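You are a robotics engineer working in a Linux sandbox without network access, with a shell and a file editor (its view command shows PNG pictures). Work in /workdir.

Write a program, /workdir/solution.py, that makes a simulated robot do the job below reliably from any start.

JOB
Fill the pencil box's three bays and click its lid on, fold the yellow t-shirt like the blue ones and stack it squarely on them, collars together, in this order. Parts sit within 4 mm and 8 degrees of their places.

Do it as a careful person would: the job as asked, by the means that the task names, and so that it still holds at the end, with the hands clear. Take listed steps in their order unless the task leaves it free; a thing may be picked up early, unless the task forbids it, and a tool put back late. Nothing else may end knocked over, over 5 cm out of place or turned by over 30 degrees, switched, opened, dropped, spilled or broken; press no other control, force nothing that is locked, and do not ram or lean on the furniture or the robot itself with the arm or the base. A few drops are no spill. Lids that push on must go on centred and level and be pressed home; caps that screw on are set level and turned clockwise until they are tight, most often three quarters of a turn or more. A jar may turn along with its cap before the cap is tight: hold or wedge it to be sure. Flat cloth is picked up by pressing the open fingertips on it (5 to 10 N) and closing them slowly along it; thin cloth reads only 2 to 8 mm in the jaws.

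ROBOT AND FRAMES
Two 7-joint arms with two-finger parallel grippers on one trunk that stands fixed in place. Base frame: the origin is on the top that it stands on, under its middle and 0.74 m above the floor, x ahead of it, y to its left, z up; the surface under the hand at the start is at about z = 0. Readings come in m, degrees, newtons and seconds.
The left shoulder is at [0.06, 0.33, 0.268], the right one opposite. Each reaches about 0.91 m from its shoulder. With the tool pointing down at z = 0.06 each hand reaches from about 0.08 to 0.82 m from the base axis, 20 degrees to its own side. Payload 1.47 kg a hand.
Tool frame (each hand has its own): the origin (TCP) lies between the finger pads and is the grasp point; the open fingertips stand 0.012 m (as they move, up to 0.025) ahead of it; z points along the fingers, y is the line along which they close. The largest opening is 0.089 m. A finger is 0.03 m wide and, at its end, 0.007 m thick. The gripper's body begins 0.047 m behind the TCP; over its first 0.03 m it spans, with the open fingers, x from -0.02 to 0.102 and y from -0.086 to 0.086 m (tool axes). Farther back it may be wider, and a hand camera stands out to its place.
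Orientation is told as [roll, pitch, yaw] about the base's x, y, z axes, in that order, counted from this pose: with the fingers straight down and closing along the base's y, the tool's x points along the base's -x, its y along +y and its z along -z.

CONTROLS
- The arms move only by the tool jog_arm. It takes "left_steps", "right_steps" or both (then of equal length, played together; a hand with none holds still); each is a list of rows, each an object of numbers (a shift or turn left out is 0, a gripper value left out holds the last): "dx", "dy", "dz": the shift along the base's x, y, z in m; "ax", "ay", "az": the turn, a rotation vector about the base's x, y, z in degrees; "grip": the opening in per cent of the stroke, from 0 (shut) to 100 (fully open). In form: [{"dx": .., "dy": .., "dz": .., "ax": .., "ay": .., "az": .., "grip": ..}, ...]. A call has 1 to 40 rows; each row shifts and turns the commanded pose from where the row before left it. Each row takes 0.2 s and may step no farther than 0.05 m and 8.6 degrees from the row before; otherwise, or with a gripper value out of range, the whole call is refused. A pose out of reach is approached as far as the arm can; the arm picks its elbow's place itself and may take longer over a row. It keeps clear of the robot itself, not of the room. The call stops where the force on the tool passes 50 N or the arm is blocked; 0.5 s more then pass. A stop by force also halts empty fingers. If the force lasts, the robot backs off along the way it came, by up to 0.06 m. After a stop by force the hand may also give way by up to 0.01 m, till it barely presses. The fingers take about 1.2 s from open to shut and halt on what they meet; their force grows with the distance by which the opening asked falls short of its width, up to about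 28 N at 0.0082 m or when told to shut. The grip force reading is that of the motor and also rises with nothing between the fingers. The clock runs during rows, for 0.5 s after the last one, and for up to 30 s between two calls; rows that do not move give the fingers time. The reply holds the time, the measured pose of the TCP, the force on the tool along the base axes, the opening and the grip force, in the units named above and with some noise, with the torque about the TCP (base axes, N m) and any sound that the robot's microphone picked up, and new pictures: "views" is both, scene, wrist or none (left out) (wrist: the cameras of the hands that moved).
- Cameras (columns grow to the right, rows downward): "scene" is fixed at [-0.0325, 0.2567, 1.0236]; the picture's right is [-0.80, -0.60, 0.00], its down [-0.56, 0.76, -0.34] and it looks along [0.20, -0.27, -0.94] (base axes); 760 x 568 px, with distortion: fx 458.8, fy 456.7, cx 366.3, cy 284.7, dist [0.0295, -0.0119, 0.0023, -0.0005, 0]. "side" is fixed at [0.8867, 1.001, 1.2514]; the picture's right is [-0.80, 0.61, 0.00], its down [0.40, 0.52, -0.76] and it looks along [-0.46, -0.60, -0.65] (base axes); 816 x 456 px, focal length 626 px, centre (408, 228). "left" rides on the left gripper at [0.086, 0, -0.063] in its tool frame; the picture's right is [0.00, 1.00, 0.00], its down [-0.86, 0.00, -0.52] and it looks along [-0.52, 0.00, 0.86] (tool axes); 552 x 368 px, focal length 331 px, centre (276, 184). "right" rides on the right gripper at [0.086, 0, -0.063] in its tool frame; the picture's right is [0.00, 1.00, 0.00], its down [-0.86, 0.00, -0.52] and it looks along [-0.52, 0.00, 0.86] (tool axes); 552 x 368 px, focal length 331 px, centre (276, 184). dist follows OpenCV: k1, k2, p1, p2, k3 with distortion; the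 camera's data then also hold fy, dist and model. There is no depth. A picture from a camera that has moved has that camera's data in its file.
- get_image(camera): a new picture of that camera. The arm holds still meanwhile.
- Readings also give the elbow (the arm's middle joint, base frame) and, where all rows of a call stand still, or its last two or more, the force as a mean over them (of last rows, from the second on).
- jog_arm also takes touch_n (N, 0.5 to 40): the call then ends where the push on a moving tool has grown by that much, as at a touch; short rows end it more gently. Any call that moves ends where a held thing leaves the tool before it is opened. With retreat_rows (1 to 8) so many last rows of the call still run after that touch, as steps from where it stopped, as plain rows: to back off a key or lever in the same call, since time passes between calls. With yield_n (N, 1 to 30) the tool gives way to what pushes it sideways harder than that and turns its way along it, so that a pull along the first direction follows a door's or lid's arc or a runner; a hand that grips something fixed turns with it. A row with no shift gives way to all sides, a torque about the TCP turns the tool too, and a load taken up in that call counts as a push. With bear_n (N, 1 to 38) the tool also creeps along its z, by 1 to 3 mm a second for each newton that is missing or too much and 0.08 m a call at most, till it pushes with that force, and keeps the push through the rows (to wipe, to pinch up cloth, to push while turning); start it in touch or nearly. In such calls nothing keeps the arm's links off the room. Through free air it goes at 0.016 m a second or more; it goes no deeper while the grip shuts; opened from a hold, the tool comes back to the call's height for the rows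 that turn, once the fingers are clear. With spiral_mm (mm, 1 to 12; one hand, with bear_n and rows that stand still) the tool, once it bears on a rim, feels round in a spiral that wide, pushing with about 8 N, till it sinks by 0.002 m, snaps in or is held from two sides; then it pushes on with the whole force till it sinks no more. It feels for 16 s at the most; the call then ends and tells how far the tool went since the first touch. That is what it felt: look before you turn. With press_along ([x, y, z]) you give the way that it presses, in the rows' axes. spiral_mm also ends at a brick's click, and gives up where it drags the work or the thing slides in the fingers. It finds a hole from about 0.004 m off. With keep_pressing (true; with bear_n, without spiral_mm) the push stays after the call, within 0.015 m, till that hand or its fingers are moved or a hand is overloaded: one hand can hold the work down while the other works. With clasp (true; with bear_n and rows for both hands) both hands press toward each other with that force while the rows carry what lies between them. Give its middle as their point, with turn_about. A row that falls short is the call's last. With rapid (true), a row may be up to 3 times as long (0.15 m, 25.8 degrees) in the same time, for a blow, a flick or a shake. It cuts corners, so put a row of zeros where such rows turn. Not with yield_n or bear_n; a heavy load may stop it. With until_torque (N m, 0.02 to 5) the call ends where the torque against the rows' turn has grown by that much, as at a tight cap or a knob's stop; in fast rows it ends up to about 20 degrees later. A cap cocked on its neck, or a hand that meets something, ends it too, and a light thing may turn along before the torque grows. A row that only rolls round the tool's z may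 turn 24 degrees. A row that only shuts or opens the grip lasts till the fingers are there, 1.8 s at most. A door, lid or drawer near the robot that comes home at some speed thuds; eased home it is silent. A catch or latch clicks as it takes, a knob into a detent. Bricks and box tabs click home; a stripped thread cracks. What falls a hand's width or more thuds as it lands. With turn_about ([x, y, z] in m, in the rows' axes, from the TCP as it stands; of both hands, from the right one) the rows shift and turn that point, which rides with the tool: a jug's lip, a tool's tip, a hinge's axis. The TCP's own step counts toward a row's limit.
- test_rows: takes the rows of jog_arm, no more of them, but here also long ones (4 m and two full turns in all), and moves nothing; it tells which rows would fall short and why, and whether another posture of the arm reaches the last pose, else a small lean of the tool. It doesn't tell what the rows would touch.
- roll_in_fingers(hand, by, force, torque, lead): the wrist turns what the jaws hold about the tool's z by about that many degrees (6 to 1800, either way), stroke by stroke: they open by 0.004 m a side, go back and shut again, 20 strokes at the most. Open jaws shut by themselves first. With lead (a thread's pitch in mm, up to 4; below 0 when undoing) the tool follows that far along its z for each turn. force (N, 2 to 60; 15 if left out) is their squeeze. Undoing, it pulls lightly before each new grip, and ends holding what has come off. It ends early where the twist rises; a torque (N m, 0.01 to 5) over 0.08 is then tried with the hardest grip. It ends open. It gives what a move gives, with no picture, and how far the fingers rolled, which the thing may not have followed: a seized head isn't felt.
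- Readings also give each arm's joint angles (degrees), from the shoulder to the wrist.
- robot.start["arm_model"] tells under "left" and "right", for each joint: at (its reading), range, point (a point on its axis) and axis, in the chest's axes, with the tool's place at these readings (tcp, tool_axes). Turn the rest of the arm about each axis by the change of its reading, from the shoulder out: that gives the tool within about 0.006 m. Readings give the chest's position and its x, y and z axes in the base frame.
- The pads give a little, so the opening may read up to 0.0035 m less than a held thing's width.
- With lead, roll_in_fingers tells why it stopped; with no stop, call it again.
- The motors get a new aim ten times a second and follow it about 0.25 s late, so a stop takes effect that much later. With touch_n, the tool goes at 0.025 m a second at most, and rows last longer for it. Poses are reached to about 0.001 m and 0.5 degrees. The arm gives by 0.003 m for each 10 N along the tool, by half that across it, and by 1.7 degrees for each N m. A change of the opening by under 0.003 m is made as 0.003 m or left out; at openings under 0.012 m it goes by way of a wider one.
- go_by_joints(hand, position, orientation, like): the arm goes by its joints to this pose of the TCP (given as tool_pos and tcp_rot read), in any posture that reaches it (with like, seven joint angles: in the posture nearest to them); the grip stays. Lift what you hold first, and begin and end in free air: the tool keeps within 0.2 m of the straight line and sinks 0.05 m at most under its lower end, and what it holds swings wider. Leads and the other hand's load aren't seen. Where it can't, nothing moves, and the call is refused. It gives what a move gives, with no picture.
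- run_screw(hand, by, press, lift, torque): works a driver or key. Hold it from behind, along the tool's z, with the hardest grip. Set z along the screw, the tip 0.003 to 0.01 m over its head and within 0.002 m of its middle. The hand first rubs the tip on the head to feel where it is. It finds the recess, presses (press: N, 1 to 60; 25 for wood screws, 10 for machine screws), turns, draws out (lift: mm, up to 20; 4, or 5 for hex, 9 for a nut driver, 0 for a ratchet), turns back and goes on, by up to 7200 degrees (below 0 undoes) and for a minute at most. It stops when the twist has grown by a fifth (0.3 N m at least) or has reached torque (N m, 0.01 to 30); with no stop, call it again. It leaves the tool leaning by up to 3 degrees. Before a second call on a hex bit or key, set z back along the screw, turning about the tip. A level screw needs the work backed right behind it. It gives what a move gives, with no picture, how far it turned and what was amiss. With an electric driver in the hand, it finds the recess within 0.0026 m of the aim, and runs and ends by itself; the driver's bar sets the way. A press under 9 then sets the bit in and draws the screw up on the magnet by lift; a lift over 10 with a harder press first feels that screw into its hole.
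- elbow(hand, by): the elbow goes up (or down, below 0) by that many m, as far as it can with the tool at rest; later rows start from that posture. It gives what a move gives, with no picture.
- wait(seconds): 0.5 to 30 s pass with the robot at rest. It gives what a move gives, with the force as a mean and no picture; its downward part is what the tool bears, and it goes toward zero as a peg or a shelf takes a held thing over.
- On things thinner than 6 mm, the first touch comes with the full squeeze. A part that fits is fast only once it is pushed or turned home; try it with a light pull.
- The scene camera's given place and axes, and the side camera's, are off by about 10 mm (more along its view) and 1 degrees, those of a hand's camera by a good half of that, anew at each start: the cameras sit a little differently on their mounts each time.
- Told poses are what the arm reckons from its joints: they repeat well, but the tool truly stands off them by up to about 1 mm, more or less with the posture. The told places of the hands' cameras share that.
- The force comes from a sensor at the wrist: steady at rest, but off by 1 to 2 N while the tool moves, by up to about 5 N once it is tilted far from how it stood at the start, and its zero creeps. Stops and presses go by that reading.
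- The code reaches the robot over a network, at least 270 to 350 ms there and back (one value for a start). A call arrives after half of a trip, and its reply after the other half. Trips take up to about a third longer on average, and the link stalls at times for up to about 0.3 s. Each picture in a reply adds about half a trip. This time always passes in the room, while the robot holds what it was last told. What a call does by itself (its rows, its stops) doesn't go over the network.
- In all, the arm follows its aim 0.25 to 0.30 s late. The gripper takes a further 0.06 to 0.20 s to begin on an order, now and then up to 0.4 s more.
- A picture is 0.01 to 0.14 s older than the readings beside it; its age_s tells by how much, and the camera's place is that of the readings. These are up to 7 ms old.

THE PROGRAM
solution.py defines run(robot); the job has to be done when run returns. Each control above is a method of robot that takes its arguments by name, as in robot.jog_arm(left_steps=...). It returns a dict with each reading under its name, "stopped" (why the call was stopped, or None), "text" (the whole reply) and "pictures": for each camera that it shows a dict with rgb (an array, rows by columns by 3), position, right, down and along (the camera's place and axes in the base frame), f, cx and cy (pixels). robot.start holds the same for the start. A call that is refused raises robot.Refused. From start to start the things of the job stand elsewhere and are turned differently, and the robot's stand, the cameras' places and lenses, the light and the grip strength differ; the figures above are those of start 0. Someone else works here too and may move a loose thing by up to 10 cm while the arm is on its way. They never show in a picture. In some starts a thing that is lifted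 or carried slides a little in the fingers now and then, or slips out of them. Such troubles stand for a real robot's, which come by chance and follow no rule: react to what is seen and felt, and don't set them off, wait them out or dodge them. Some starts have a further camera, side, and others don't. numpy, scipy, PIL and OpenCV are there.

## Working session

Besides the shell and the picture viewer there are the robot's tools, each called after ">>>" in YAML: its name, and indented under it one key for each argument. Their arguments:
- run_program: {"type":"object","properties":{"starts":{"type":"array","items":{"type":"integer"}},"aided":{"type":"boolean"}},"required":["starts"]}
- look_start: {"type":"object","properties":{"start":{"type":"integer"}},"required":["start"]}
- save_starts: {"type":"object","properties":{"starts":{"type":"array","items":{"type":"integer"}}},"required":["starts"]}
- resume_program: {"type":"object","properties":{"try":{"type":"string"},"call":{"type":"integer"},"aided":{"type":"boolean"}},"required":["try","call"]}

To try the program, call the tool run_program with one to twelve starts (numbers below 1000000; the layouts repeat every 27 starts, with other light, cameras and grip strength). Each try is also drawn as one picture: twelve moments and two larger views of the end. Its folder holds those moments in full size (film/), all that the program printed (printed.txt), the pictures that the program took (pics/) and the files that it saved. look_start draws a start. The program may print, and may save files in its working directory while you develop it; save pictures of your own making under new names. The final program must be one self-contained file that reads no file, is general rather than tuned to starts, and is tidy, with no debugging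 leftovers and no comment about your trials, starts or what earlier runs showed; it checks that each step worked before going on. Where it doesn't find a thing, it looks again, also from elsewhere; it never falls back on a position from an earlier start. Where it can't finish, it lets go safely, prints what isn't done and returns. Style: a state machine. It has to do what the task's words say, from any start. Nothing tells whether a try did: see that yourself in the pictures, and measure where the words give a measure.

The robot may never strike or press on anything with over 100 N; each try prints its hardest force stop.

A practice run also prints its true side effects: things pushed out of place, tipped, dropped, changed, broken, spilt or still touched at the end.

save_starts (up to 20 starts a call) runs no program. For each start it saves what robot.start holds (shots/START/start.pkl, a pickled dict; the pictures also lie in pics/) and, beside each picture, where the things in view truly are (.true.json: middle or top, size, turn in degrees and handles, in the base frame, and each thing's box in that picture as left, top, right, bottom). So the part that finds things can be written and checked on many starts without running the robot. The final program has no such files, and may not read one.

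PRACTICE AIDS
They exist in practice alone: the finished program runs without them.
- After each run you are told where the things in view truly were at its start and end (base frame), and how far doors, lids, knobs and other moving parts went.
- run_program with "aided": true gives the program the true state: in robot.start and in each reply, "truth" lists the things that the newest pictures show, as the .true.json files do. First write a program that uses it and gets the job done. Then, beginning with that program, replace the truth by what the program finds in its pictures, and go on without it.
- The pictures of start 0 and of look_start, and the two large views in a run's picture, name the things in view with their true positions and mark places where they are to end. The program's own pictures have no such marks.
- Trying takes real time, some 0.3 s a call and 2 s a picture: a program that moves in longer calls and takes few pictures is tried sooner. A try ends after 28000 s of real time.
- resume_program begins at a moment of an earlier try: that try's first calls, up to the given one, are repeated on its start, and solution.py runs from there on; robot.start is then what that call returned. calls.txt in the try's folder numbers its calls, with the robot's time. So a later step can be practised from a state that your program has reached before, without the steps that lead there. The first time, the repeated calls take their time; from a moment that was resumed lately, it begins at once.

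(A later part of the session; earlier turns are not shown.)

```bash
cd /workdir && cat src/20_arm.py src/22_look.py
```

```text
# ---------------------------------------------------------------- arms

# The robot's own mast, as capsules (from, to, radius).
MAST = [((0, 0, 0.0), (0, 0, 0.02), 0.056), ((-0.085, 0, 0.09), (0.05, 0, 0.085), 0.036),
        ((0, 0, 0.085), (-0.156, 0, 0.70), 0.02), ((-0.156, 0, 0.70), (-0.156, 0, 0.85), 0.022),
        ((-0.125, 0, 0.79), (-0.125, 0, 0.81), 0.06)]
# The gripper, as balls in its tool frame (x, y, z, radius); the first two are the fingertips.
GRIPPER = [(0, 0.02, 0.0, 0.02), (0, -0.02, 0.0, 0.02), (0, 0.04, -0.045, 0.028), (0, -0.04, -0.045, 0.028),
           (0, 0.055, -0.07, 0.028), (0, -0.055, -0.07, 0.028), (0, 0, -0.09, 0.05), (0, 0, -0.14, 0.05),
           (0.088, 0, -0.07, 0.024), (0.06, 0, -0.1, 0.018), (-0.05, 0, -0.11, 0.032)]
WIDE_OPEN = 0.0888
TUCKED = np.radians([-32, 0, 100, 0, 125])  # the five middle joints of an arm that is drawn in


class Arm:
    """Kinematics of one arm; every method takes a batch of postures (radians)."""

    def __init__(self, model, chest):
        self.rest = np.radians(model["at"])
        self.low, self.high = np.radians(model["range"]).T
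        self.points = np.array(model["point"]) + chest
        self.axes = np.array([unit(a) for a in model["axis"]])
        self.skews = np.cross(np.eye(3)[None], self.axes[:, None])
        self.tcp = np.array(model["tcp"]) + chest
        self.tool = Rotation.from_matrix(np.array(model["tool_axes"]).T).as_matrix()
        self.shoulder = self.points[0]
        self.links, self.centres, self.radii = self._balls()

    def _balls(self):
        shoulder, _, upper, elbow, wrist, _, flange = self.points
        a = self.axes
        knuckle = wrist + a[4] * ((elbow - wrist) @ a[4])
        head = flange + a[6] * ((wrist - flange) @ a[6])
        balls = [(0, shoulder - UP * z, 0.058) for z in (0.07, 0.14, 0.21)] + [(0, shoulder - UP * 0.25, 0.07)]
        balls += [(1, shoulder + a[1] * s, 0.056) for s in (-0.03, 0.03, 0.065, -0.065)]
        balls += [(1, shoulder + (upper - shoulder) * f, r) for f, r in ((0.25, 0.085), (0.5, 0.06), (0.75, 0.058))]
        balls += [(2, elbow + a[3] * s, 0.052) for s in (-0.055, 0, 0.055)]
        balls += [(3, knuckle + (wrist - knuckle) * f, r)
                  for f, r in ((0.12, 0.075), (0.3, 0.055), (0.48, 0.048), (0.66, 0.048), (0.83, 0.05))]
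        balls += [(4, wrist + a[5] * s, 0.048) for s in (-0.04, 0.04)]
        balls += [(5, head, 0.05), (5, (head + flange) / 2, 0.048)]
        balls += [(6, self.tcp + self.tool @ b[:3], b[3]) for b in GRIPPER[::-1]]
        return tuple(np.array(column) for column in zip(*balls))

    def frames(self, q):
        change = (q - self.rest)[..., None, None]
        turns = np.eye(3) + np.sin(change) * self.skews + (1 - np.cos(change)) * (self.skews @ self.skews)
        shifts = self.points - np.einsum("njab,jb->nja", turns, self.points)
        for j in range(1, 7):
            shifts[:, j] = shifts[:, j - 1] + np.einsum("nab,nb->na", turns[:, j - 1], shifts[:, j])
            turns[:, j] = turns[:, j - 1] @ turns[:, j]
        return turns, shifts

    def pose(self, q):
        turns, shifts = self.frames(q)
        return turns[:, 6] @ self.tcp + shifts[:, 6], turns[:, 6] @ self.tool

    def balls(self, q):
        turns, shifts = self.frames(q)
        return np.einsum("nmab,mb->nma", turns[:, self.links], self.centres) + shifts[:, self.links]

    def solve(self, q, pose, rounds):
        """Least-motion steps toward a pose, as the robot takes them. Gives the postures and how far they miss."""
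        for remaining in range(rounds, -1, -1):
            turns, shifts = self.frames(q)
            tcp = turns[:, 6] @ self.tcp + shifts[:, 6]
            error = np.hstack([pose[0] - tcp, twist(turns[:, 6] @ self.tool, pose[1]) * 0.3])
            miss = np.linalg.norm(error, axis=1)
            if not remaining or miss.max() < 2e-4:
                break
            spin = np.einsum("njab,jb->nja", turns, self.axes)
            lever = tcp[:, None] - np.einsum("njab,jb->nja", turns, self.points) - shifts
            jac = np.concatenate([np.cross(spin, lever), spin * 0.3], 2)
            gram = jac.transpose(0, 2, 1) @ jac + 5e-5 * np.eye(6)
            step = (jac @ np.linalg.solve(gram, error[..., None]))[..., 0]
            step /= np.maximum(1, np.abs(step).max(1, keepdims=True) / 0.5)
            q = np.clip(q + step, self.low, self.high)
        return q, miss

    def spare(self, q):
        """Room to the nearest joint limit, or to a fully stretched elbow."""
        return np.minimum(np.minimum(q - self.low, self.high - q).min(-1), q[:, 3] - np.radians(30))

    def slouch(self, q):
        """How far the elbow hangs under the height at which the robot likes to keep it: higher with a raised wrist."""
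        turns, shifts = self.frames(q)
        elbow, wrist = ((turns[:, j - 1] @ self.points[j] + shifts[:, j - 1] - self.shoulder)[:, 2] for j in (3, 4))
        return np.maximum(np.interp(wrist, [0.24, 0.3], [0.22, 0.262]) - elbow, 0)

    def nearer_twin(self, q, near):
        """These postures, or the same ones with the shoulder turned the other way round if they begin nearer."""
        twin = q * [1, -1, 1, 1, 1, 1, 1] - np.pi * np.sign(q[0]) * [1, 0, 1, 0, 0, 0, 0]
        roomy = self.spare(twin).min() >= min(self.spare(q).min(), 0.2)
        return twin if roomy and np.linalg.norm(twin[0] - near) < np.linalg.norm(q[0] - near) else q

    def postures(self, pose, near, wild=0):
        """Postures that reach a batch of poses, and which pose each one reaches; wild adds so many random guesses."""
        position, axes = pose
        sense = self.axes[0, 2]
        wrist = position - axes[:, :, 2] * 0.25 - self.shoulder
        aim = sense * np.arctan2(wrist[:, 1], wrist[:, 0])
        side = np.arctan2(axes[:, 1, 0] + axes[:, 0, 1], axes[:, 0, 0] - axes[:, 1, 1])
        stretch = np.linalg.norm(wrist, axis=1)
        guesses = np.tile(near, (12, len(position), 1))
        for guess, swing in zip(guesses, np.radians([0, 20, -20, 50, -50, 90, -90, 130, -130, 165, -165])):
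            guess[:] = [0, 0, swing, 0, 0, 1.2, 0]
            guess[:, 0], guess[:, 6] = wrap(aim - swing), wrap(aim - sense * side)
            guess[:, 1], guess[:, 3] = (3 * stretch - 1.4) * np.cos(swing), 3.1 - 2.6 * stretch
        guesses = np.concatenate([guesses, np.random.default_rng(0).uniform(self.low, self.high, (wild, len(position), 7))])
        which = np.tile(np.arange(len(position)), len(guesses))
        q = np.clip(guesses.reshape(-1, 7), self.low + 0.1, self.high - 0.1)
        q, miss = self.solve(q, (position[which], axes[which]), 25 if wild else 12)
        return q[miss < 0.001], which[miss < 0.001]


class Plan:
    """Poses for one hand, the postures to begin them in, and the postures that the arm passes through."""

    def __init__(self, hand, poses, postures, cost):
        self.hand, self.poses, self.postures, self.cost = hand, poses, postures, cost


class Rig:
    """Moves the two arms along ways that keep them off the room, the mast and each other."""
    GAP = 0.012
    LIMIT_GAP = 0.06
    CEILING = 0.92

    def __init__(self, robot):
        self.robot = robot
        self.now = dict(robot.start)
        chest = np.array(robot.start["chest position"])
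        self.arms = {h: Arm(robot.start["arm_model"][h], chest) for h in HANDS}
        self.walls = []  # (inward normal, offset)
        self.heaps = {}  # capsules round things on the table that the arms pass over on their way
        self.cargo = 0.0  # how far a held thing stands out along the tool's x
        self.mountings = {}
        self.heard = ""
        self.random = np.random.default_rng(0)

    # readings

    def call(self, control, **arguments):
        try:
            reply = getattr(self.robot, control)(**arguments)
        except self.robot.Refused as refusal:
            raise Refusal("%s was refused: %s" % (control, refusal)) from None
        self.now.update(reply)
        self.heard += str(reply.get("heard") or "")
        return reply

    def joints(self, hand):
        return np.radians(self.now[hand + "_joint angles"])

    def pose(self, hand):
        turn = Rotation.from_euler("xyz", self.now[hand + "_tcp_rot"], degrees=True).as_matrix()
        return np.array(self.now[hand + "_tool_pos"]), turn @ np.diag([-1.0, 1.0, -1.0])

    def width(self, hand):
        return self.now[hand + "_gripper_width"]

    def force(self, hand):
        return np.array(self.now[hand + "_wrist_force"])

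    def picture(self, camera):
        return View(self.call("get_image", camera=camera)["pictures"][camera], self.mountings.get(camera, np.zeros(6)))

    # planning

    def posts(self):
        """The mast and the arms' columns, as capsules."""
        return MAST + [(arm.shoulder * [1, 1, 0], arm.shoulder, 0.07) for arm in self.arms.values()]

    def clearance(self, hand, q, other):
        """The smallest gap round each posture, with the other arm in the posture `other` (None: ignore it)."""
        arm = self.arms[hand]
        moving = arm.links > 0
        balls, radii = arm.balls(q)[:, moving], arm.radii[moving]
        gap = np.minimum(balls[..., 2] + 0.015, self.CEILING - balls[..., 2])
        gap[:, -2:] = 1.0
        for normal, offset in self.walls:
            gap = np.minimum(gap, balls[..., :2] @ normal - offset)
        neighbour = self.arms[other_hand(hand)].shoulder
        for a, b, radius in MAST + [(neighbour * [1, 1, 0], neighbour, 0.06), (neighbour, neighbour + UP * 0.04, 0.1)]:
            gap = np.minimum(gap, segment_distance(balls, a, b) - radius)
        outer = arm.links[moving] > 3
        own = segment_distance(balls[:, outer], arm.shoulder * [1, 1, 0], arm.shoulder) - 0.07
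        gap[:, outer] = np.minimum(gap[:, outer], own)
        gap = (gap - radii).min(1)
        if self.cargo:
            tcp, axes = arm.pose(q)
            ends = tcp + axes[..., 2] * 0.02 + np.multiply.outer([self.cargo, -self.cargo], axes[..., 0])
            gap = np.min([gap] + [segment_distance(ends, a, b).min(0) - r + self.GAP for a, b, r in self.posts()], 0)
        return gap if other is None else np.minimum(gap, self.gap_between_arms(hand, q, other))

    def gap_between_arms(self, hand, q, other):
        arm, neighbour = self.arms[hand], self.arms[other_hand(hand)]
        ours, theirs = arm.balls(q), neighbour.balls(other[None])[0]
        apart = (ours ** 2).sum(-1)[..., None] + (theirs ** 2).sum(-1) - 2 * ours @ theirs.T
        return (np.sqrt(np.maximum(apart, 0)) - neighbour.radii - arm.radii[:, None]).min((1, 2))

    def risk(self, hand, q, other):
        """A cost for postures near obstacles or joint limits; infinite where they are too near."""
        gap, spare = self.clearance(hand, q, other), self.arms[hand].spare(q)
        cost = 2000 * np.maximum(0.04 - gap, 0) ** 2 + 10 * np.maximum(0.25 - spare, 0) ** 2
        return np.where((gap < self.GAP) | (spare < self.LIMIT_GAP), np.inf, cost)

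    def rehearse(self, hand, q, start, end, others):
        """Follow a batch of straight moves. Gives the last postures and the highest risk on the way."""
        arm = self.arms[hand]
        count = steps_between(start, end, 0.04, 0.3)
        q, worst = q.copy(), np.zeros(len(q))
        for k, pose in enumerate(between(start, end, count), 1):
            live = np.isfinite(worst)
            if not live.any():
                break
            after, miss = arm.solve(q[live], (pose[0][live], pose[1][live]), 3)
            other = None if others[0] is None else others[0] + (others[1] - others[0]) * k / count
            risk = self.risk(hand, after, other)
            risk[(miss > 0.0015) | (np.abs(after - q[live]).max(1) > 0.7)] = np.inf
            worst[live], q[live] = np.maximum(worst[live], risk), after
        return q, worst

    def plan(self, hand, first, stages=(), others=None, width=10, wild=0):
        """Beam search through choices of poses.

        first is (positions, axes, costs, tags); each stage maps a pose and its tag to further choices of that form.
        others holds the other arm's posture for each pose. Gives None if no chain of choices can be followed."""
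        others = others or [None] * (len(stages) + 1)
        q, which = self.arms[hand].postures(first[:2], self.joints(hand), wild)
        if not len(q):
            return None
        cost = (first[2][which] + self.risk(hand, q, others[0]) + 0.15 * np.abs(q[:, 4])
                + 0.04 * np.linalg.norm(q - self.joints(hand), axis=1) + 25 * self.arms[hand].slouch(q))
        beam = [(cost[k], [(first[0][which[k]], first[1][which[k]])], [q[k]], first[3][which[k]])
                for k in varied_best(cost, q, 3 * width)]
        for index, stage in enumerate(stages):
            if not beam:
                break
            choices = [stage(poses[-1], tag) for _, poses, _, tag in beam]
            parent = np.repeat(np.arange(len(beam)), [len(c[0]) for c in choices])
            positions, axes, cost, tags = (np.concatenate(column) for column in zip(*choices))
            start = tuple(np.array([entry[1][-1][k] for entry in beam])[parent] for k in (0, 1))
            q, risk = self.rehearse(hand, np.array([entry[2][-1] for entry in beam])[parent], start,
                                    (positions, axes), others[index:index + 2])
            cost = cost + risk + np.array([entry[0] for entry in beam])[parent]
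            beam = [(cost[k], beam[parent[k]][1] + [(positions[k], axes[k])], beam[parent[k]][2] + [q[k]], tags[k])
                    for k in varied_best(cost, q, width if len(cost) > len(beam) else len(beam))]
        if not beam:
            return None
        cost, poses, postures, _ = beam[0]
        return Plan(hand, poses, list(self.arms[hand].nearer_twin(np.array(postures), self.joints(hand))), cost)

    def headroom(self, hand, q, floor):
        """How far the moving parts stay over the floor height and off the heaps on the table."""
        arm = self.arms[hand]
        balls, radii = arm.balls(q)[:, arm.links > 1], arm.radii[arm.links > 1]
        gap = balls[..., 2] - floor
        for a, b, radius in self.heaps.values():
            gap = np.minimum(gap, segment_distance(balls, a, b) - radius)
        return (gap - radii).min(1)

    def gaps(self, hand, q, floor):
        other = self.joints(other_hand(hand))
        return np.array([self.clearance(hand, q, other).min(), self.headroom(hand, q, floor).min()])

    def open_way(self, hand, a, b, floor, gap):
        return (self.gaps(hand, np.linspace(a, b, int(np.abs(b - a).max() / 0.04) + 2), floor) > gap).all()

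    def joint_route(self, hand, goal, floor):
        """Postures to pass through on the way to the goal: straight if possible, else by two random trees."""
        arm, start = self.arms[hand], self.joints(hand)
        if self.gaps(hand, goal[None], floor)[0] < self.GAP / 2:
            raise Refusal("the other arm is in the way of the %s one" % hand)
        gap = np.minimum([0.03, 0.01], self.gaps(hand, np.array([start, goal]), floor)) - 0.004
        if self.open_way(hand, start, goal, floor, gap):
            return [goal]
        trees = [([start], [-1]), ([goal], [-1])]
        slouch = 1.2 * arm.slouch(np.array([start, goal])).max()
        for attempt in range(4000):
            gap[0] = min(gap[0], 0.03 - attempt / 200000)
            aim = start + (goal - start) * self.random.random(7) + self.random.normal(0, 0.3 + attempt / 2000, 7)
            if attempt % 6 < 2:
                aim[1:6] = self.random.normal(TUCKED, 0.06)
            elif attempt % 6 < 4:
                aim = self.random.normal(self.random.choice(trees[attempt % 2][0][-20:]), 0.2)
            aim = np.clip(aim, arm.low + 0.1, arm.high - 0.1)
            for side in (attempt % 2, 1 - attempt % 2):
                nodes, parents = trees[side]
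                nearest = int(np.argmin(np.linalg.norm((np.array(nodes) - aim)[:, :6], axis=1)))
                if side == attempt % 2:
                    aim = nodes[nearest] + (aim - nodes[nearest]) / max(1, np.linalg.norm(aim - nodes[nearest]) / 0.8)
                if arm.slouch(aim[None])[0] > slouch or not self.open_way(hand, nodes[nearest], aim, floor, gap):
                    break
                nodes.append(aim)
                parents.append(nearest)
            else:
                return self.shorten(hand, branch(*trees[0])[::-1] + branch(*trees[1])[1:], floor, gap)
        raise Refusal("no free way for the %s arm" % hand)

    def shorten(self, hand, route, floor, gap):
        kept = [0]
        while kept[-1] < len(route) - 1:
            kept.append(next(k for k in range(len(route) - 1, kept[-1], -1)
                             if k == kept[-1] + 1 or self.open_way(hand, route[kept[-1]], route[k], floor, gap)))
        return [route[k] for k in kept[1:]]

    # moving

    def glide(self, hand, goal, floor):
        """Follow the tool's track of a straight joint move in rows, if that is clear and ends near the goal posture."""
        arm, start = self.arms[hand], self.joints(hand)
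        line = np.linspace(start, goal, int(np.abs(goal - start).max() / 0.1) + 2)
        poses, postures = list(zip(*arm.pose(line[1:]))), [start]
        for pose in poses:
            q, miss = arm.solve(postures[-1][None], pose, 4)
            if miss[0] > 0.002 or abs(q[0, 5]) < 0.15:
                return False
            postures.append(q[0])
        needed = np.minimum([0.03, 0.01], self.gaps(hand, line, floor)) - 0.005
        if np.abs(postures[-1] - goal).max() > 0.2 or (self.gaps(hand, np.array(postures), floor) < needed).any():
            return False
        unhindered(self.follow(hand, poses))
        return True

    def swing(self, hand, goal):
        """Go straight in joint space to the goal, or as far toward it as the robot accepts. Gives the posture aimed at."""
        arm, start = self.arms[hand], self.joints(hand)
        track, axes = arm.pose(np.linspace(start, goal, 12))
        if (segment_distance(track, track[0], track[-1]).max() < 0.17
                and track[:, 2].min() > min(track[0, 2], track[-1, 2]) - 0.04):
            angles = Rotation.from_matrix(axes[-1] @ np.diag([-1.0, 1.0, -1.0])).as_euler("xyz", degrees=True)
            try:
                unhindered(self.call("go_by_joints", hand=hand, position=track[-1].tolist(),
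                                     orientation=angles.tolist(), like=np.degrees(goal).tolist()))
                return goal
            except Refusal:
                if np.abs(goal - start).max() < 0.5:
                    unhindered(self.follow(hand, [(track[k], axes[k]) for k in (5, 11)]))
                    return goal
        return self.swing(hand, (start + goal) / 2)

    def can_follow(self, plan):
        """Whether the arm stands at the beginning of a plan in a posture that leads through it."""
        q = self.joints(plan.hand)[None]
        off = np.abs(q - plan.postures[0]).max()
        if off < 0.22:
            return True
        if np.linalg.norm(self.arms[plan.hand].pose(plan.postures[0][None])[0] - self.pose(plan.hand)[0]) > 0.015:
            return False
        for start, end in zip(plan.poses, plan.poses[1:]):
            q, risk = self.rehearse(plan.hand, q, *[(p[None], a[None]) for p, a in (start, end)], [None, None])
            if not np.isfinite(risk[0]):
                return False
        return True

    def travel(self, plan, floor=0.06):
        """Bring the hand through free air to the beginning of a plan."""
        hand, route = plan.hand, []
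        for _ in range(14):
            route = route or self.joint_route(hand, plan.postures[0], floor)
            aim = route[0]
            if not (self.arms[hand].slouch(aim[None])[0] > 0 and self.glide(hand, aim, floor)):
                aim = self.swing(hand, aim)
            if aim is route[0]:
                route.pop(0)
            if not route and self.can_follow(plan):
                return
            if np.abs(self.joints(hand) - aim).max() > 0.22:
                route = []
        raise Setback("the %s arm did not come into its posture" % hand)

    def stand_clear(self, hand, postures, sight=None):
        """If need be, take an arm away from these postures of the other arm, and out of a cone of sight.

        sight is (eye, target, radius at the target)."""
        arm = self.arms[hand]

        def room(q):
            gap = np.min([self.gap_between_arms(hand, q, posture) for posture in postures], 0)
            if sight is not None:
                eye, target, radius = sight
                balls = arm.balls(q)[:, arm.links > 1]
                spread = radius * np.clip((eye[2] - balls[..., 2]) / eye[2], 0, 1)
                gap = np.minimum(gap, (segment_distance(balls, eye, target) - spread).min(1))
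            return gap

        if room(self.joints(hand)[None])[0] > 0.05:
            return
        bearing, distance, height = (g.ravel() for g in np.meshgrid(np.radians(np.arange(0, 360, 20)),
                                                                    [0.22, 0.33, 0.45], [0.2, 0.35]))
        now = self.pose(hand)
        sides = bearing + angle_of(now[1][:, 0]) - angle_of(now[0] - arm.shoulder)
        spots = at_height(arm.shoulder[:2] + (heading(bearing) * distance).T, height)
        q, _ = arm.postures((spots, tool_axes(sides, np.zeros((len(sides), 2)))), self.joints(hand))
        cost = (self.risk(hand, q, self.joints(other_hand(hand))) + 100 * np.maximum(0.08 - room(q), 0)
                + 100 * np.maximum(-self.headroom(hand, q, 0.1), 0) + np.linalg.norm(q - self.joints(hand), axis=1)
                + 30 * arm.slouch(q))
        goals = q[np.argsort(cost)[:80]][np.sort(cost)[:80] < cost.min() + 3]
        gap = np.minimum([0.03, 0.01], self.gaps(hand, self.joints(hand)[None], 0.06)) - 0.004
        direct = (goal for goal in goals if self.open_way(hand, self.joints(hand), goal, 0.06, gap))
        self.travel(Plan(hand, [], [next(direct, q[np.argmin(cost)])], 0))

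    def take_up(self, plans):
        """Bring one or both hands to the beginning of their plans; the hand that has to go nearer to the mast goes first."""
        if len(plans) == 1:
            self.stand_clear(other_hand(plans[0].hand), plans[0].postures)
            return self.travel(plans[0])
        first, second = sorted(plans, key=lambda plan: np.linalg.norm(plan.poses[0][0]))
        for last_try in (False, True):
            try:
                way = np.linspace(self.joints(first.hand), first.postures[0], 6)
                self.stand_clear(second.hand, way[2:] if last_try else way[-1:])
                self.travel(first)
                return self.travel(second)
            except Refusal:
                if last_try:
                    raise
                first, second = second, first

    def rows(self, ways, step=0.045, starts=None):
        """Rows that take one or both hands through their poses in step with each other."""
        rows = {hand: [] for hand in ways}
        last = dict(starts or {hand: self.pose(hand) for hand in ways})
        for ends in zip(*ways.values()):
            count = max(steps_between(last[hand], end, step, np.radians(8.4)) for hand, end in zip(ways, ends))
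            for hand, end in zip(ways, ends):
                row = np.r_[end[0] - last[hand][0], np.degrees(twist(last[hand][1], end[1]))] / count
                rows[hand] += [dict(zip(("dx", "dy", "dz", "ax", "ay", "az"), row.tolist())) for _ in range(count)]
                last[hand] = end
        return rows

    def jog(self, rows, most=40, **options):
        count = len(next(iter(rows.values())))
        for part in np.array_split(np.arange(count), np.ceil(count / most)):
            reply = self.call("jog_arm", **{h + "_steps": r[part[0]:part[-1] + 1] for h, r in rows.items()}, **options)
            if reply["stopped"]:
                break
        return reply

    def follow(self, hand, poses, step=0.045, opening=None, **options):
        rows = self.rows({hand: poses}, step)
        if opening is not None:
            rows[hand][0].update(grip_row(opening))
        return self.jog(rows, **options)

    def shift(self, hand, offset, step=0.045, **options):
        position, axes = self.pose(hand)
        return self.follow(hand, [(position + offset, axes)], step, **options)

    def settle_on(self, hand, pose):
        """Go to a pose and take out what is left of the error."""
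        for _ in range(3):
            unhindered(self.follow(hand, [pose]))
            position, axes = self.pose(hand)
            miss = np.linalg.norm(position - pose[0]) + 0.06 * np.linalg.norm(twist(axes, pose[1]))
            if miss < 0.0004:
                break
        if miss > 0.003:
            raise Setback("the %s hand does not reach its place" % hand)

    def grip(self, hand, opening):
        if abs(self.width(hand) - opening) > 0.003:
            self.jog({hand: [grip_row(opening)]})

    def lift_off(self):
        """Let go of what lies on the table, and raise the hands that are near it."""
        for hand in HANDS:
            missing = 0.085 - tip_height(self.pose(hand))
            if missing > 0.005:
                self.grip(hand, max(self.width(hand), 0.025))
                self.shift(hand, UP * missing, 0.02)


def other_hand(hand):
    return HANDS[1 - HANDS.index(hand)]


def grip_row(opening):
    return {"grip": float(np.clip(opening / WIDE_OPEN * 100, 0, 100))}


def unhindered(reply):
    if reply["stopped"]:
        raise Setback(reply["stopped"])
    return reply


def varied_best(cost, q, count):
    """Indices of the cheapest postures, leaving out near copies of cheaper ones."""
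    kept = []
    for k in np.argsort(cost):
        if len(kept) == count or not np.isfinite(cost[k]):
            break
        if not kept or np.abs(q[kept] - q[k]).max(1).min() > 0.2 + 0.02 * len(kept):
            kept.append(k)
    return kept


def branch(nodes, parents):
    """The postures from the newest node of a tree back to its root."""
    route, index = [], len(nodes) - 1
    while index >= 0:
        route.append(nodes[index])
        index = parents[index]
    return route



# ---------------------------------------------------------------- looking

SLANTS = [(0.0, 0.0), (0.35, 0.1), (-0.15, -0.35)]  # from straight above, and two ways round glare and shadow


def ring(middle, radius, z=0.0):
    return at_height(middle + heading(np.radians(np.arange(0, 360, 45))).T * radius, z)


def hidden_share(eyes, points, posts):
    """For each eye, the share of the points that the mast or an arm's column hides."""
    steps = np.linspace(0.02, 0.9, 24)[:, None, None, None]
    probes = points[None] + (eyes[:, None] - points[None]) * steps
    return np.any([(segment_distance(probes, a, b) < radius).any(0) for a, b, radius in posts], 0).mean(1)


def plan_look(rig, hand, points, distance, slant=(0.0, 0.0), side=None):
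    """A pose from which the hand's camera sees the points, near the wished distance, slant and camera side."""
    middle = (points.min(0) + points.max(0)) / 2
    offsets = np.array([[0.0, 0.0]] + [heading(a) * size for size in (0.18, 0.4) for a in np.radians(np.arange(0, 360, 45))])
    ways = at_height(offsets + slant, 1.0)
    ways /= np.linalg.norm(ways, axis=1, keepdims=True)
    way_cost = 4 * (offsets ** 2).sum(1) + 10 * hidden_share(middle + ways * distance, points, rig.posts())
    way, scale, roll = (g.ravel() for g in np.meshgrid(np.arange(len(ways)), [1.0, 1.12, 0.9], np.radians(np.arange(0, 360, 30))))
    roll = roll + (side or 0.0)
    eyes = middle + ways[way] * distance * scale[:, None]
    axes = tool_axes(roll, -ways[way, :2]) @ turn3([0, np.radians(27), 0])
    local = np.einsum("nab,nka->nkb", axes @ CAMERA_AXES, points[None] - eyes[:, None])
    margin = picture_margin(local[..., :2] / local[..., 2:] * 331 + [276, 184])
    cost = way_cost[way] + 2 * np.abs(scale - 1) + np.maximum(12 - margin, 0).max(1) / 12
    if side is not None:
        cost += np.abs(wrap(roll - side))
    best = None
    for batch in np.split(np.argsort(cost), [40, 140, 320]):
        plan = rig.plan(hand, (eyes[batch] - axes[batch] @ CAMERA_PLACE, axes[batch], cost[batch], roll[batch]))
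        best = plan if plan and not (best and best.cost < plan.cost) else best
        if best and best.cost < cost[batch[-1]] + 1.0:
            break
    return best


def look(rig, points, distance, hands=HANDS, **wishes):
    """Take a picture of the points with the hand that sees them best."""
    points = np.asarray(points, float)
    plans = [plan for plan in (plan_look(rig, hand, points, distance, **wishes) for hand in hands) if plan]
    if not plans:
        raise Refusal("no hand can look there")
    plan = min(plans, key=lambda p: p.cost)
    position, axes = plan.poses[0]
    middle = (points.min(0) + points.max(0)) / 2
    sight = position + axes @ CAMERA_PLACE, middle, np.linalg.norm(points - middle, axis=1).max() + 0.03
    rig.stand_clear(other_hand(plan.hand), plan.postures, sight)
    rig.travel(plan)
    rig.jog({plan.hand: [grip_row(WIDE_OPEN)]})
    return rig.picture(plan.hand)
```

```bash
cd /workdir && cat src/25_stroke.py src/50_shape.py src/55_folds.py
```

```text
# ---------------------------------------------------------------- ways for a hand that works on cloth

TIP = 0.024  # how far nearly shut fingertips stand ahead of the TCP
SCOOP = 0.02  # how far a hand moves in while it scoops up an edge
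UPRIGHT = np.zeros(2)
DOWN = [0, 0, -1]


def tip_pose(point, side, lean):
    """The pose that puts the lowest corner of the fingertips on a point."""
    axes = tool_axes(side, lean)
    corner = -0.013 * np.clip(axes[..., 2, 0] / 0.2, -1, 1)[..., None] * axes[..., 0]
    return point - axes[..., 2] * TIP - corner, axes


def tip_height(pose):
    position, axes = pose
    return position[2] + axes[2, 2] * (TIP + 0.001) - 0.014 * abs(axes[2, 0])


def shifted(offset):
    return lambda pose, tag: ((pose[0] + offset)[None], pose[1][None], np.zeros(1), tag[None])


def withdrawn(pose, tag):
    """A stage that draws the fingers out of the cloth, backward and up."""
    return shifted(UP * 0.045 - pose[1][:, 2] * 0.03)(pose, tag)


def carried(point, turn, wish, shoulder):
    """A stage that takes the fingertips to a point, turned and leaned since the pinch as wished or as reach demands.

    With no wish, both fingertips stay level. A tag is (camera side and tilt at the pinch, present lean)."""
    outward = angle_of(point - shoulder)
    spread = [heading(outward + a) * np.radians(size) for size, angles in
              ((0, [0]), (18, np.arange(6) * 1.047), (33, np.arange(8) * 0.785), (47, [0, 0.6, -0.6, 1.3, -1.3]),
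               (62, [0, 0.5, -0.5]), (78, [0, 0.35, -0.35])) for a in angles]

    def stage(pose, tag):
        side, tilt, lean = tag[0] + turn, tag[1], tag[2:]
        ridge, across = heading(side), heading(side + np.pi / 2)
        if wish is None:
            change = np.radians([0, 12, -12, 24, -24, 36, -36])
            leans, cost = np.outer(np.clip(tilt + change, -0.85, 0.85), ridge), np.abs(change)
        else:
            best = wish + ridge * tilt
            leans = np.array(spread + [lean, (best + lean) / 2] + [best + across * f for f in (0, -0.3, 0.3, -0.6, 0.6)])
            cost = ((leans - best) ** 2).sum(1) + 0.2 * ((leans - lean) ** 2).sum(1) + 2 * ((leans - best) @ ridge) ** 2
        near = np.linalg.norm(leans - lean, axis=1) < 1.0
        tags = np.hstack([np.tile(tag[:2], (near.sum(), 1)), leans[near]])
        return (*tip_pose(point, np.full(len(tags), side), leans[near]), cost[near], tags)
    return stage


class Stroke:
    """Take hold of cloth at a point, with the fingers' flats along the angle ridge, and carry it through waypoints.

    A waypoint is (point, height, turn since the pinch, wished lean since the pinch). slack is how far the fingers may
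    be turned from the ridge, and lean is wished at the pinch. The poses of a plan are: over the cloth, on it,
    just lifted, one for each waypoint, and withdrawn."""

    def __init__(self, point, ridge, waypoints, slack=0.25, lean=UPRIGHT, height=0.0, hover=0.07):
        self.point, self.ridge, self.waypoints = point, ridge, waypoints
        self.slack, self.lean, self.height, self.hover = slack, lean, height, hover

    def plan(self, rig, hand, count, others=None, **effort):
        """The hand rests at its last waypoint till count of them are over."""
        turns = np.linspace(-1, 1, 3 + 2 * int(self.slack / 0.45)) if self.slack else [0.0]
        turn, flip, tilt = (g.ravel() for g in np.meshgrid(turns, [0, np.pi], np.radians(np.arange(-48, 49, 12))))
        sides = self.ridge + turn * self.slack + flip
        leans = (heading(sides) * tilt).T
        cost = (0.3 + self.slack) * turn ** 2 + 3.0 * ((leans - self.lean) ** 2).sum(1)
        first = (*tip_pose(at_height(self.point, self.height + self.hover), sides, leans), cost,
                 np.column_stack([sides, tilt, leans]))
        stages = [shifted(-UP * self.hover), shifted(UP * 0.012)]
        stages += [carried(at_height(point, height), turn, wish, rig.arms[hand].shoulder)
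                   for point, height, turn, wish in self.waypoints]
        stages += [shifted(0 * UP)] * (count - len(self.waypoints))
        return rig.plan(hand, first, stages + [withdrawn], others, **effort)


def plan_strokes(rig, strokes):
    """Plans for one stroke, or for two that are made together; the cheapest way to share them out is taken."""
    count = max(len(stroke.waypoints) for stroke in strokes)
    for effort in ({"width": 6}, {"width": 24, "wild": 10}):
        alone = {(k, hand): stroke.plan(rig, hand, count, **effort) for k, stroke in enumerate(strokes) for hand in HANDS}
        options = []
        for (k, hand), lead in alone.items():
            if lead and len(strokes) == 1:
                options.append([lead])
            elif lead and alone[1 - k, other_hand(hand)]:
                options.append([lead, strokes[1 - k].plan(rig, other_hand(hand), count, lead.postures, **effort)][::1 - 2 * k])
        options = [plans for plans in options if all(plans)]
        if options:
            return min(options, key=lambda plans: sum(plan.cost for plan in plans))
    raise Refusal("the hands cannot reach the shirt as it lies")


class Action:
    """The making of one stroke, or of two together."""

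    def __init__(self, rig, strokes):
        self.rig, self.plans = rig, plan_strokes(rig, strokes)
        self.hands, self.last = [plan.hand for plan in self.plans], len(self.plans[0].poses) - 1

    def jog(self, rows, **options):
        return self.rig.jog({hand: rows for hand in self.hands}, **options)

    def follow(self, indices, step):
        return self.rig.jog(self.rig.rows({plan.hand: [plan.poses[k] for k in indices] for plan in self.plans}, step), most=16)

    def approach(self):
        self.rig.take_up(self.plans)
        return self

    def descend(self, opening, heights):
        """Bring the opened fingers down through these heights over the work."""
        self.jog([grip_row(opening)])
        ways = {plan.hand: [(plan.poses[1][0] + UP * z, plan.poses[1][1]) for z in heights] for plan in self.plans}
        unhindered(self.rig.jog(self.rig.rows(ways)))

    def shut(self, rows, **options):
        self.jog(rows, **options)
        if min(self.rig.width(hand) for hand in self.hands) < 0.001:
            self.break_off(0.04)
            raise Setback("the fingers took no cloth")

    def pinch(self, opening, force=7):
        self.descend(opening, (0.016, 0.006, 0.002))
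        self.shut([{}, {}, grip_row(0.0)], bear_n=force, press_along=DOWN)

    def scoop(self, inward):
        """Take a thick edge: one finger stays where it bears on the cloth, and the other one sweeps the edge up to it."""
        self.descend(0.05, (0.03, 0.015, 0.008))
        dx, dy = inward * SCOOP / 3
        self.shut([{}, {}] + [dict(grip_row(opening), dx=dx, dy=dy) for opening in (0.035, 0.02, 0.0)], bear_n=7, press_along=DOWN)

    def carry(self, opening, step=0.048, halts=(), trailing=1):
        """Take the held cloth through the waypoints, resting at some, and open the fingers before the trailing ones.

        If a hand loses its cloth on the way up, or is hindered, the cloth is laid back."""
        summit = np.argmax([tip_height(pose) for pose in self.plans[0].poses[:-1]])
        first = 2
        for last in [3 + halt for halt in halts] + [self.last - 1 - trailing]:
            leg = range(first, last + 1)
            stopped = self.follow(leg, step)["stopped"]
            if stopped:
                at = min(leg, key=lambda k: np.linalg.norm(self.plans[0].poses[k][0] - self.rig.pose(self.hands[0])[0]))
                if at < summit or "left the tool" not in stopped or len(self.hands) == 1:
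                    if max(self.rig.width(hand) for hand in self.hands) > 0.001:
                        self.follow(range(max(at - 1, 2), 1, -1), 0.035)
                    self.break_off(opening)
                    raise Setback(stopped)
                self.follow(range(at, last + 1), step)
            first = last + 1
        self.jog([grip_row(opening)])
        self.withdraw(first)

    def break_off(self, opening):
        self.jog([grip_row(opening)])
        self.jog([{"dz": 0.025}] * 2)

    def withdraw(self, first):
        for begin in (first, self.last, self.last):
            if not self.follow(range(begin, self.last + 1), 0.03)["stopped"]:
                return

    def slide(self, force):
        """Bear down on the work and take it along through the waypoints."""
        rows = self.rig.rows({plan.hand: plan.poses[3:-1] for plan in self.plans}, 0.03,
                             {plan.hand: plan.poses[1] for plan in self.plans})
        self.rig.jog({hand: [{}] + rows[hand] for hand in rows}, most=24, bear_n=force, press_along=DOWN)
        self.withdraw(self.last)


# ---------------------------------------------------------------- seeing the shirts

# Half of the yellow shirt lying flat: x runs from the middle of the hem to the collar, y to the side.
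HEM, ARMPIT, CUFF_LOW, CUFF, SHOULDER, COLLAR, NAPE = HALF_SHIRT = np.array(
    [(0, 0.157), (0.255, 0.157), (0.243, 0.198), (0.322, 0.254), (0.392, 0.135), (0.437, 0.052), (0.424, 0)])
SHIRT = np.vstack([HALF_SHIRT * [1, -1], HALF_SHIRT[-2::-1]])
PILE_SIZE, PILE_HEIGHT = np.array([0.229, 0.189]), 0.048


class Shape:
    """The outline of the yellow shirt on a level plane, as one picture shows it."""
    STEP = 0.0015

    def __init__(self, view, near, z=0.004):
        grid = grid_points(Place(near, 0), 0.42, self.STEP)
        mask = (view.sample(view.mask("shirt"), at_height(grid, z)) > 0.5).astype(np.uint8)
        mask = cv2.morphologyEx(cv2.morphologyEx(mask, cv2.MORPH_OPEN, disc(2)), cv2.MORPH_CLOSE, disc(3))
        outlines = cv2.findContours(mask, cv2.RETR_EXTERNAL, cv2.CHAIN_APPROX_NONE)[0]
        outline = max(outlines, key=cv2.contourArea, default=None)
        if outline is None or cv2.contourArea(outline) * self.STEP ** 2 < 0.012:
            raise Setback("the yellow shirt is not in view")
        self.view, self.origin = view, grid[0, 0]
        self.mask = cv2.drawContours(0 * mask, [outline], 0, 1, -1)
        self.points = grid[self.mask > 0]
        self.edge = self.origin + outline[:, 0] * self.STEP
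        self.middle, self.area = self.points.mean(0), len(self.points) * self.STEP ** 2

    def covers(self, points):
        cells = np.clip(np.round((points - self.origin) / self.STEP).astype(int), 0, len(self.mask) - 1)
        return self.mask[cells[..., 1], cells[..., 0]] > 0

    def tip(self, frame, direction, near=(0, 0), within=np.inf):
        """The farthest point of the outline along a direction, among those near a point; all in a frame."""
        edge = frame.into(self.edge)
        return edge[np.argmax(edge @ direction - 100 * np.maximum(np.linalg.norm(edge - near, axis=1) - within, 0))]

    def flank(self, frame, side, first, last):
        """How far the outline runs to one side of the frame's axis, between two distances along it."""
        x, y = frame.into(self.edge).T
        return np.median(y[(x > first) & (x < last) & (y * side > 0)])

    def collar(self, frame):
        return np.array([self.tip(frame, (1, 0.1 * side), COLLAR * (1, side), 0.05) for side in (1, -1)])

    def aligned(self, frame, offset):
        """The frame that runs from the hem, this far to the side of a rough frame, to the middle of the collar."""
        x, y = frame.into(self.edge).T
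        hem = frame.out((np.median(x[(x < 0.15) & (np.abs(y - offset) < 0.06)]), offset))
        return Place(hem, angle_of(frame.out(self.collar(frame).mean(0)) - hem))

    def body(self, frame):
        """The frame of the spread shirt, from its sides and hem, starting at a rough one."""
        left, right = (frame.out(self.tip(frame, (-1, side * 0.6))) for side in (1, -1))
        frame = Place((left + right) / 2, angle_of(left - right) - np.pi / 2)
        for _ in range(2):
            x, y = frame.into(self.edge).T
            sides = [(x > 0.04) & (x < 0.2) & (np.abs(side * y - HEM[1]) < 0.04) for side in (1, -1)]
            hem = (np.abs(x) < 0.06) & (np.abs(y) < 0.11)
            if min(part.sum() for part in (*sides, hem)) < 40:
                break
            slope, offset = np.mean([np.polyfit(x[side], y[side], 1) for side in sides], 0)
            frame = Place(frame.out((np.median(x[hem]), offset)), frame.angle + np.arctan(slope))
        return frame

    def corners(self, radius=0.022):
        """The outline's sharp points, each as a place that is headed into the cloth."""
        rim = heading(np.radians(np.arange(0, 360, 4))).T
        inside = np.mean([self.covers(self.edge[:, None] + rim * radius * f) for f in (0.5, 0.75, 1)], 0)
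        share = ndimage.gaussian_filter1d(inside.mean(1), 1, mode="wrap")
        sharp = (share == ndimage.minimum_filter1d(share, 21, mode="wrap")) & (share < 0.38)
        return [Place(point, angle_of(weights @ rim)) for point, weights in zip(self.edge[sharp], inside[sharp])]


def find_pile(view, near, within):
    """The pile of blue shirts, headed toward its collars: the end whose corners slope away. None if it doesn't show whole."""
    for points in view.blobs("blue", PILE_HEIGHT - 0.006, near, within, 0.0015, 0.02)[:1]:
        place, size = rectangle(points, 0.3)
        if np.abs(size - PILE_SIZE).max() < 0.025:
            x, y = place.into(points).T
            in_corner = (np.abs(x) > size[0] / 2 - 0.025) & (np.abs(y) > size[1] / 2 - 0.03)
            return Place(place.xy, place.angle + np.pi * (x[in_corner].sum() > 0))
    return None


# ---------------------------------------------------------------- the strokes that fold a shirt
# The fingers open before the last waypoint of each, so that the cloth runs out of them and lies down flat.

def spreading(cuff, side, bed):
    """Lift a cuff's corner till the shirt hangs free, then lay the shirt down on the bed, hem first."""
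    inward = bed.angle - side * np.pi / 2
    turn, start = wrap(inward - cuff.angle), cuff.out((0.019, 0))
    track = [(bed.out((x, side * y)), z, turn, UPRIGHT) for x, y, z in
             ((0.04, 0.217, 0.41), (0.075, 0.232, 0.32), (0.21, 0.232, 0.17), (0.345, 0.232, 0.014), (0.345, 0.24, 0.02))]
    return Stroke(start, cuff.angle + np.pi / 2, [((2 * start + track[0][0]) / 3, 0.28, turn / 2, UPRIGHT)] + track, 0.5, hover=0.12)


def hem_lift(frame, corners, fold, bed, way):
    """Hang the shirt up by its hem, so that its top falls flat, and lay it back on the bed."""
    half = np.linalg.norm(corners[0] - corners[1]) / 2
    strokes = []
    for x, y in corners:
        side = np.sign(y)
        up = [(frame.out((fold + dx, y)), z) for dx, z in way]
        down = [(bed.out((to, side * (half + out))), z) for to, out, z in
                ((0.21, 0, 0.26), (0.11, 0, 0.15), (0.045, 0, 0.06), (0.018, 0, 0.012), (0, 0.015, 0.014))]
        strokes.append(Stroke(frame.out((x, y)), frame.angle + side * 0.7, [(*point, 0.0, UPRIGHT) for point in up + down], 0.35))
    return strokes


def arch(frame, start, end, rise, lean, last_height, trail):
    """Waypoints that swing a point of the cloth over a fold line; the fingers come to point back at the fold."""
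    start, end = frame.out([start, end])
    half, back = np.linalg.norm(start - end) / 2, unit(start - end)
    return [(start + (end - start) * f, 0.012 + (last_height - 0.012) * f + half * rise * h, 0.0, back * lean * f)
            for f, h in ((0.2, 0.65), (0.5, 1.0), (0.8, 0.6), (1.0, 0.0))] + [(end - back * trail, last_height + 0.002, 0.0, back * lean)]


def side_fold(frame, point, trail):
    """Fold a point of the shirt's side over the crease, which runs a little inward toward the hem."""
    side = np.sign(point[1])
    crease = Place((0, side * 0.083), side * 0.07)
    end = crease.out(crease.into(point) * (1, -1))
    return Stroke(frame.out(point), frame.angle + side * 0.1, arch(frame, point, end, 0.75, 0.8, 0.014 + 0.022 * point[0], trail),
                  0.25 + point[0])


def half_fold(frame, point, line, high, drag=0.085):
    x, y = point
    way = arch(frame, (x + drag, y), (2 * line - x + drag, y), 0.8 if high else 0.65, 0.6, 0.024, 0.035)
    way[:1] = [(frame.out((at, y)), z, 0.0, UPRIGHT) for at, z in (((x - 0.02, 0.12), (x - 0.06, 0.22)) if high else ((x - 0.01, 0.16),))]
    return Stroke(frame.out(point), frame.angle + np.pi / 2, way, lean=heading(frame.angle - np.pi / 2) * 0.35 * np.sign(y))
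```

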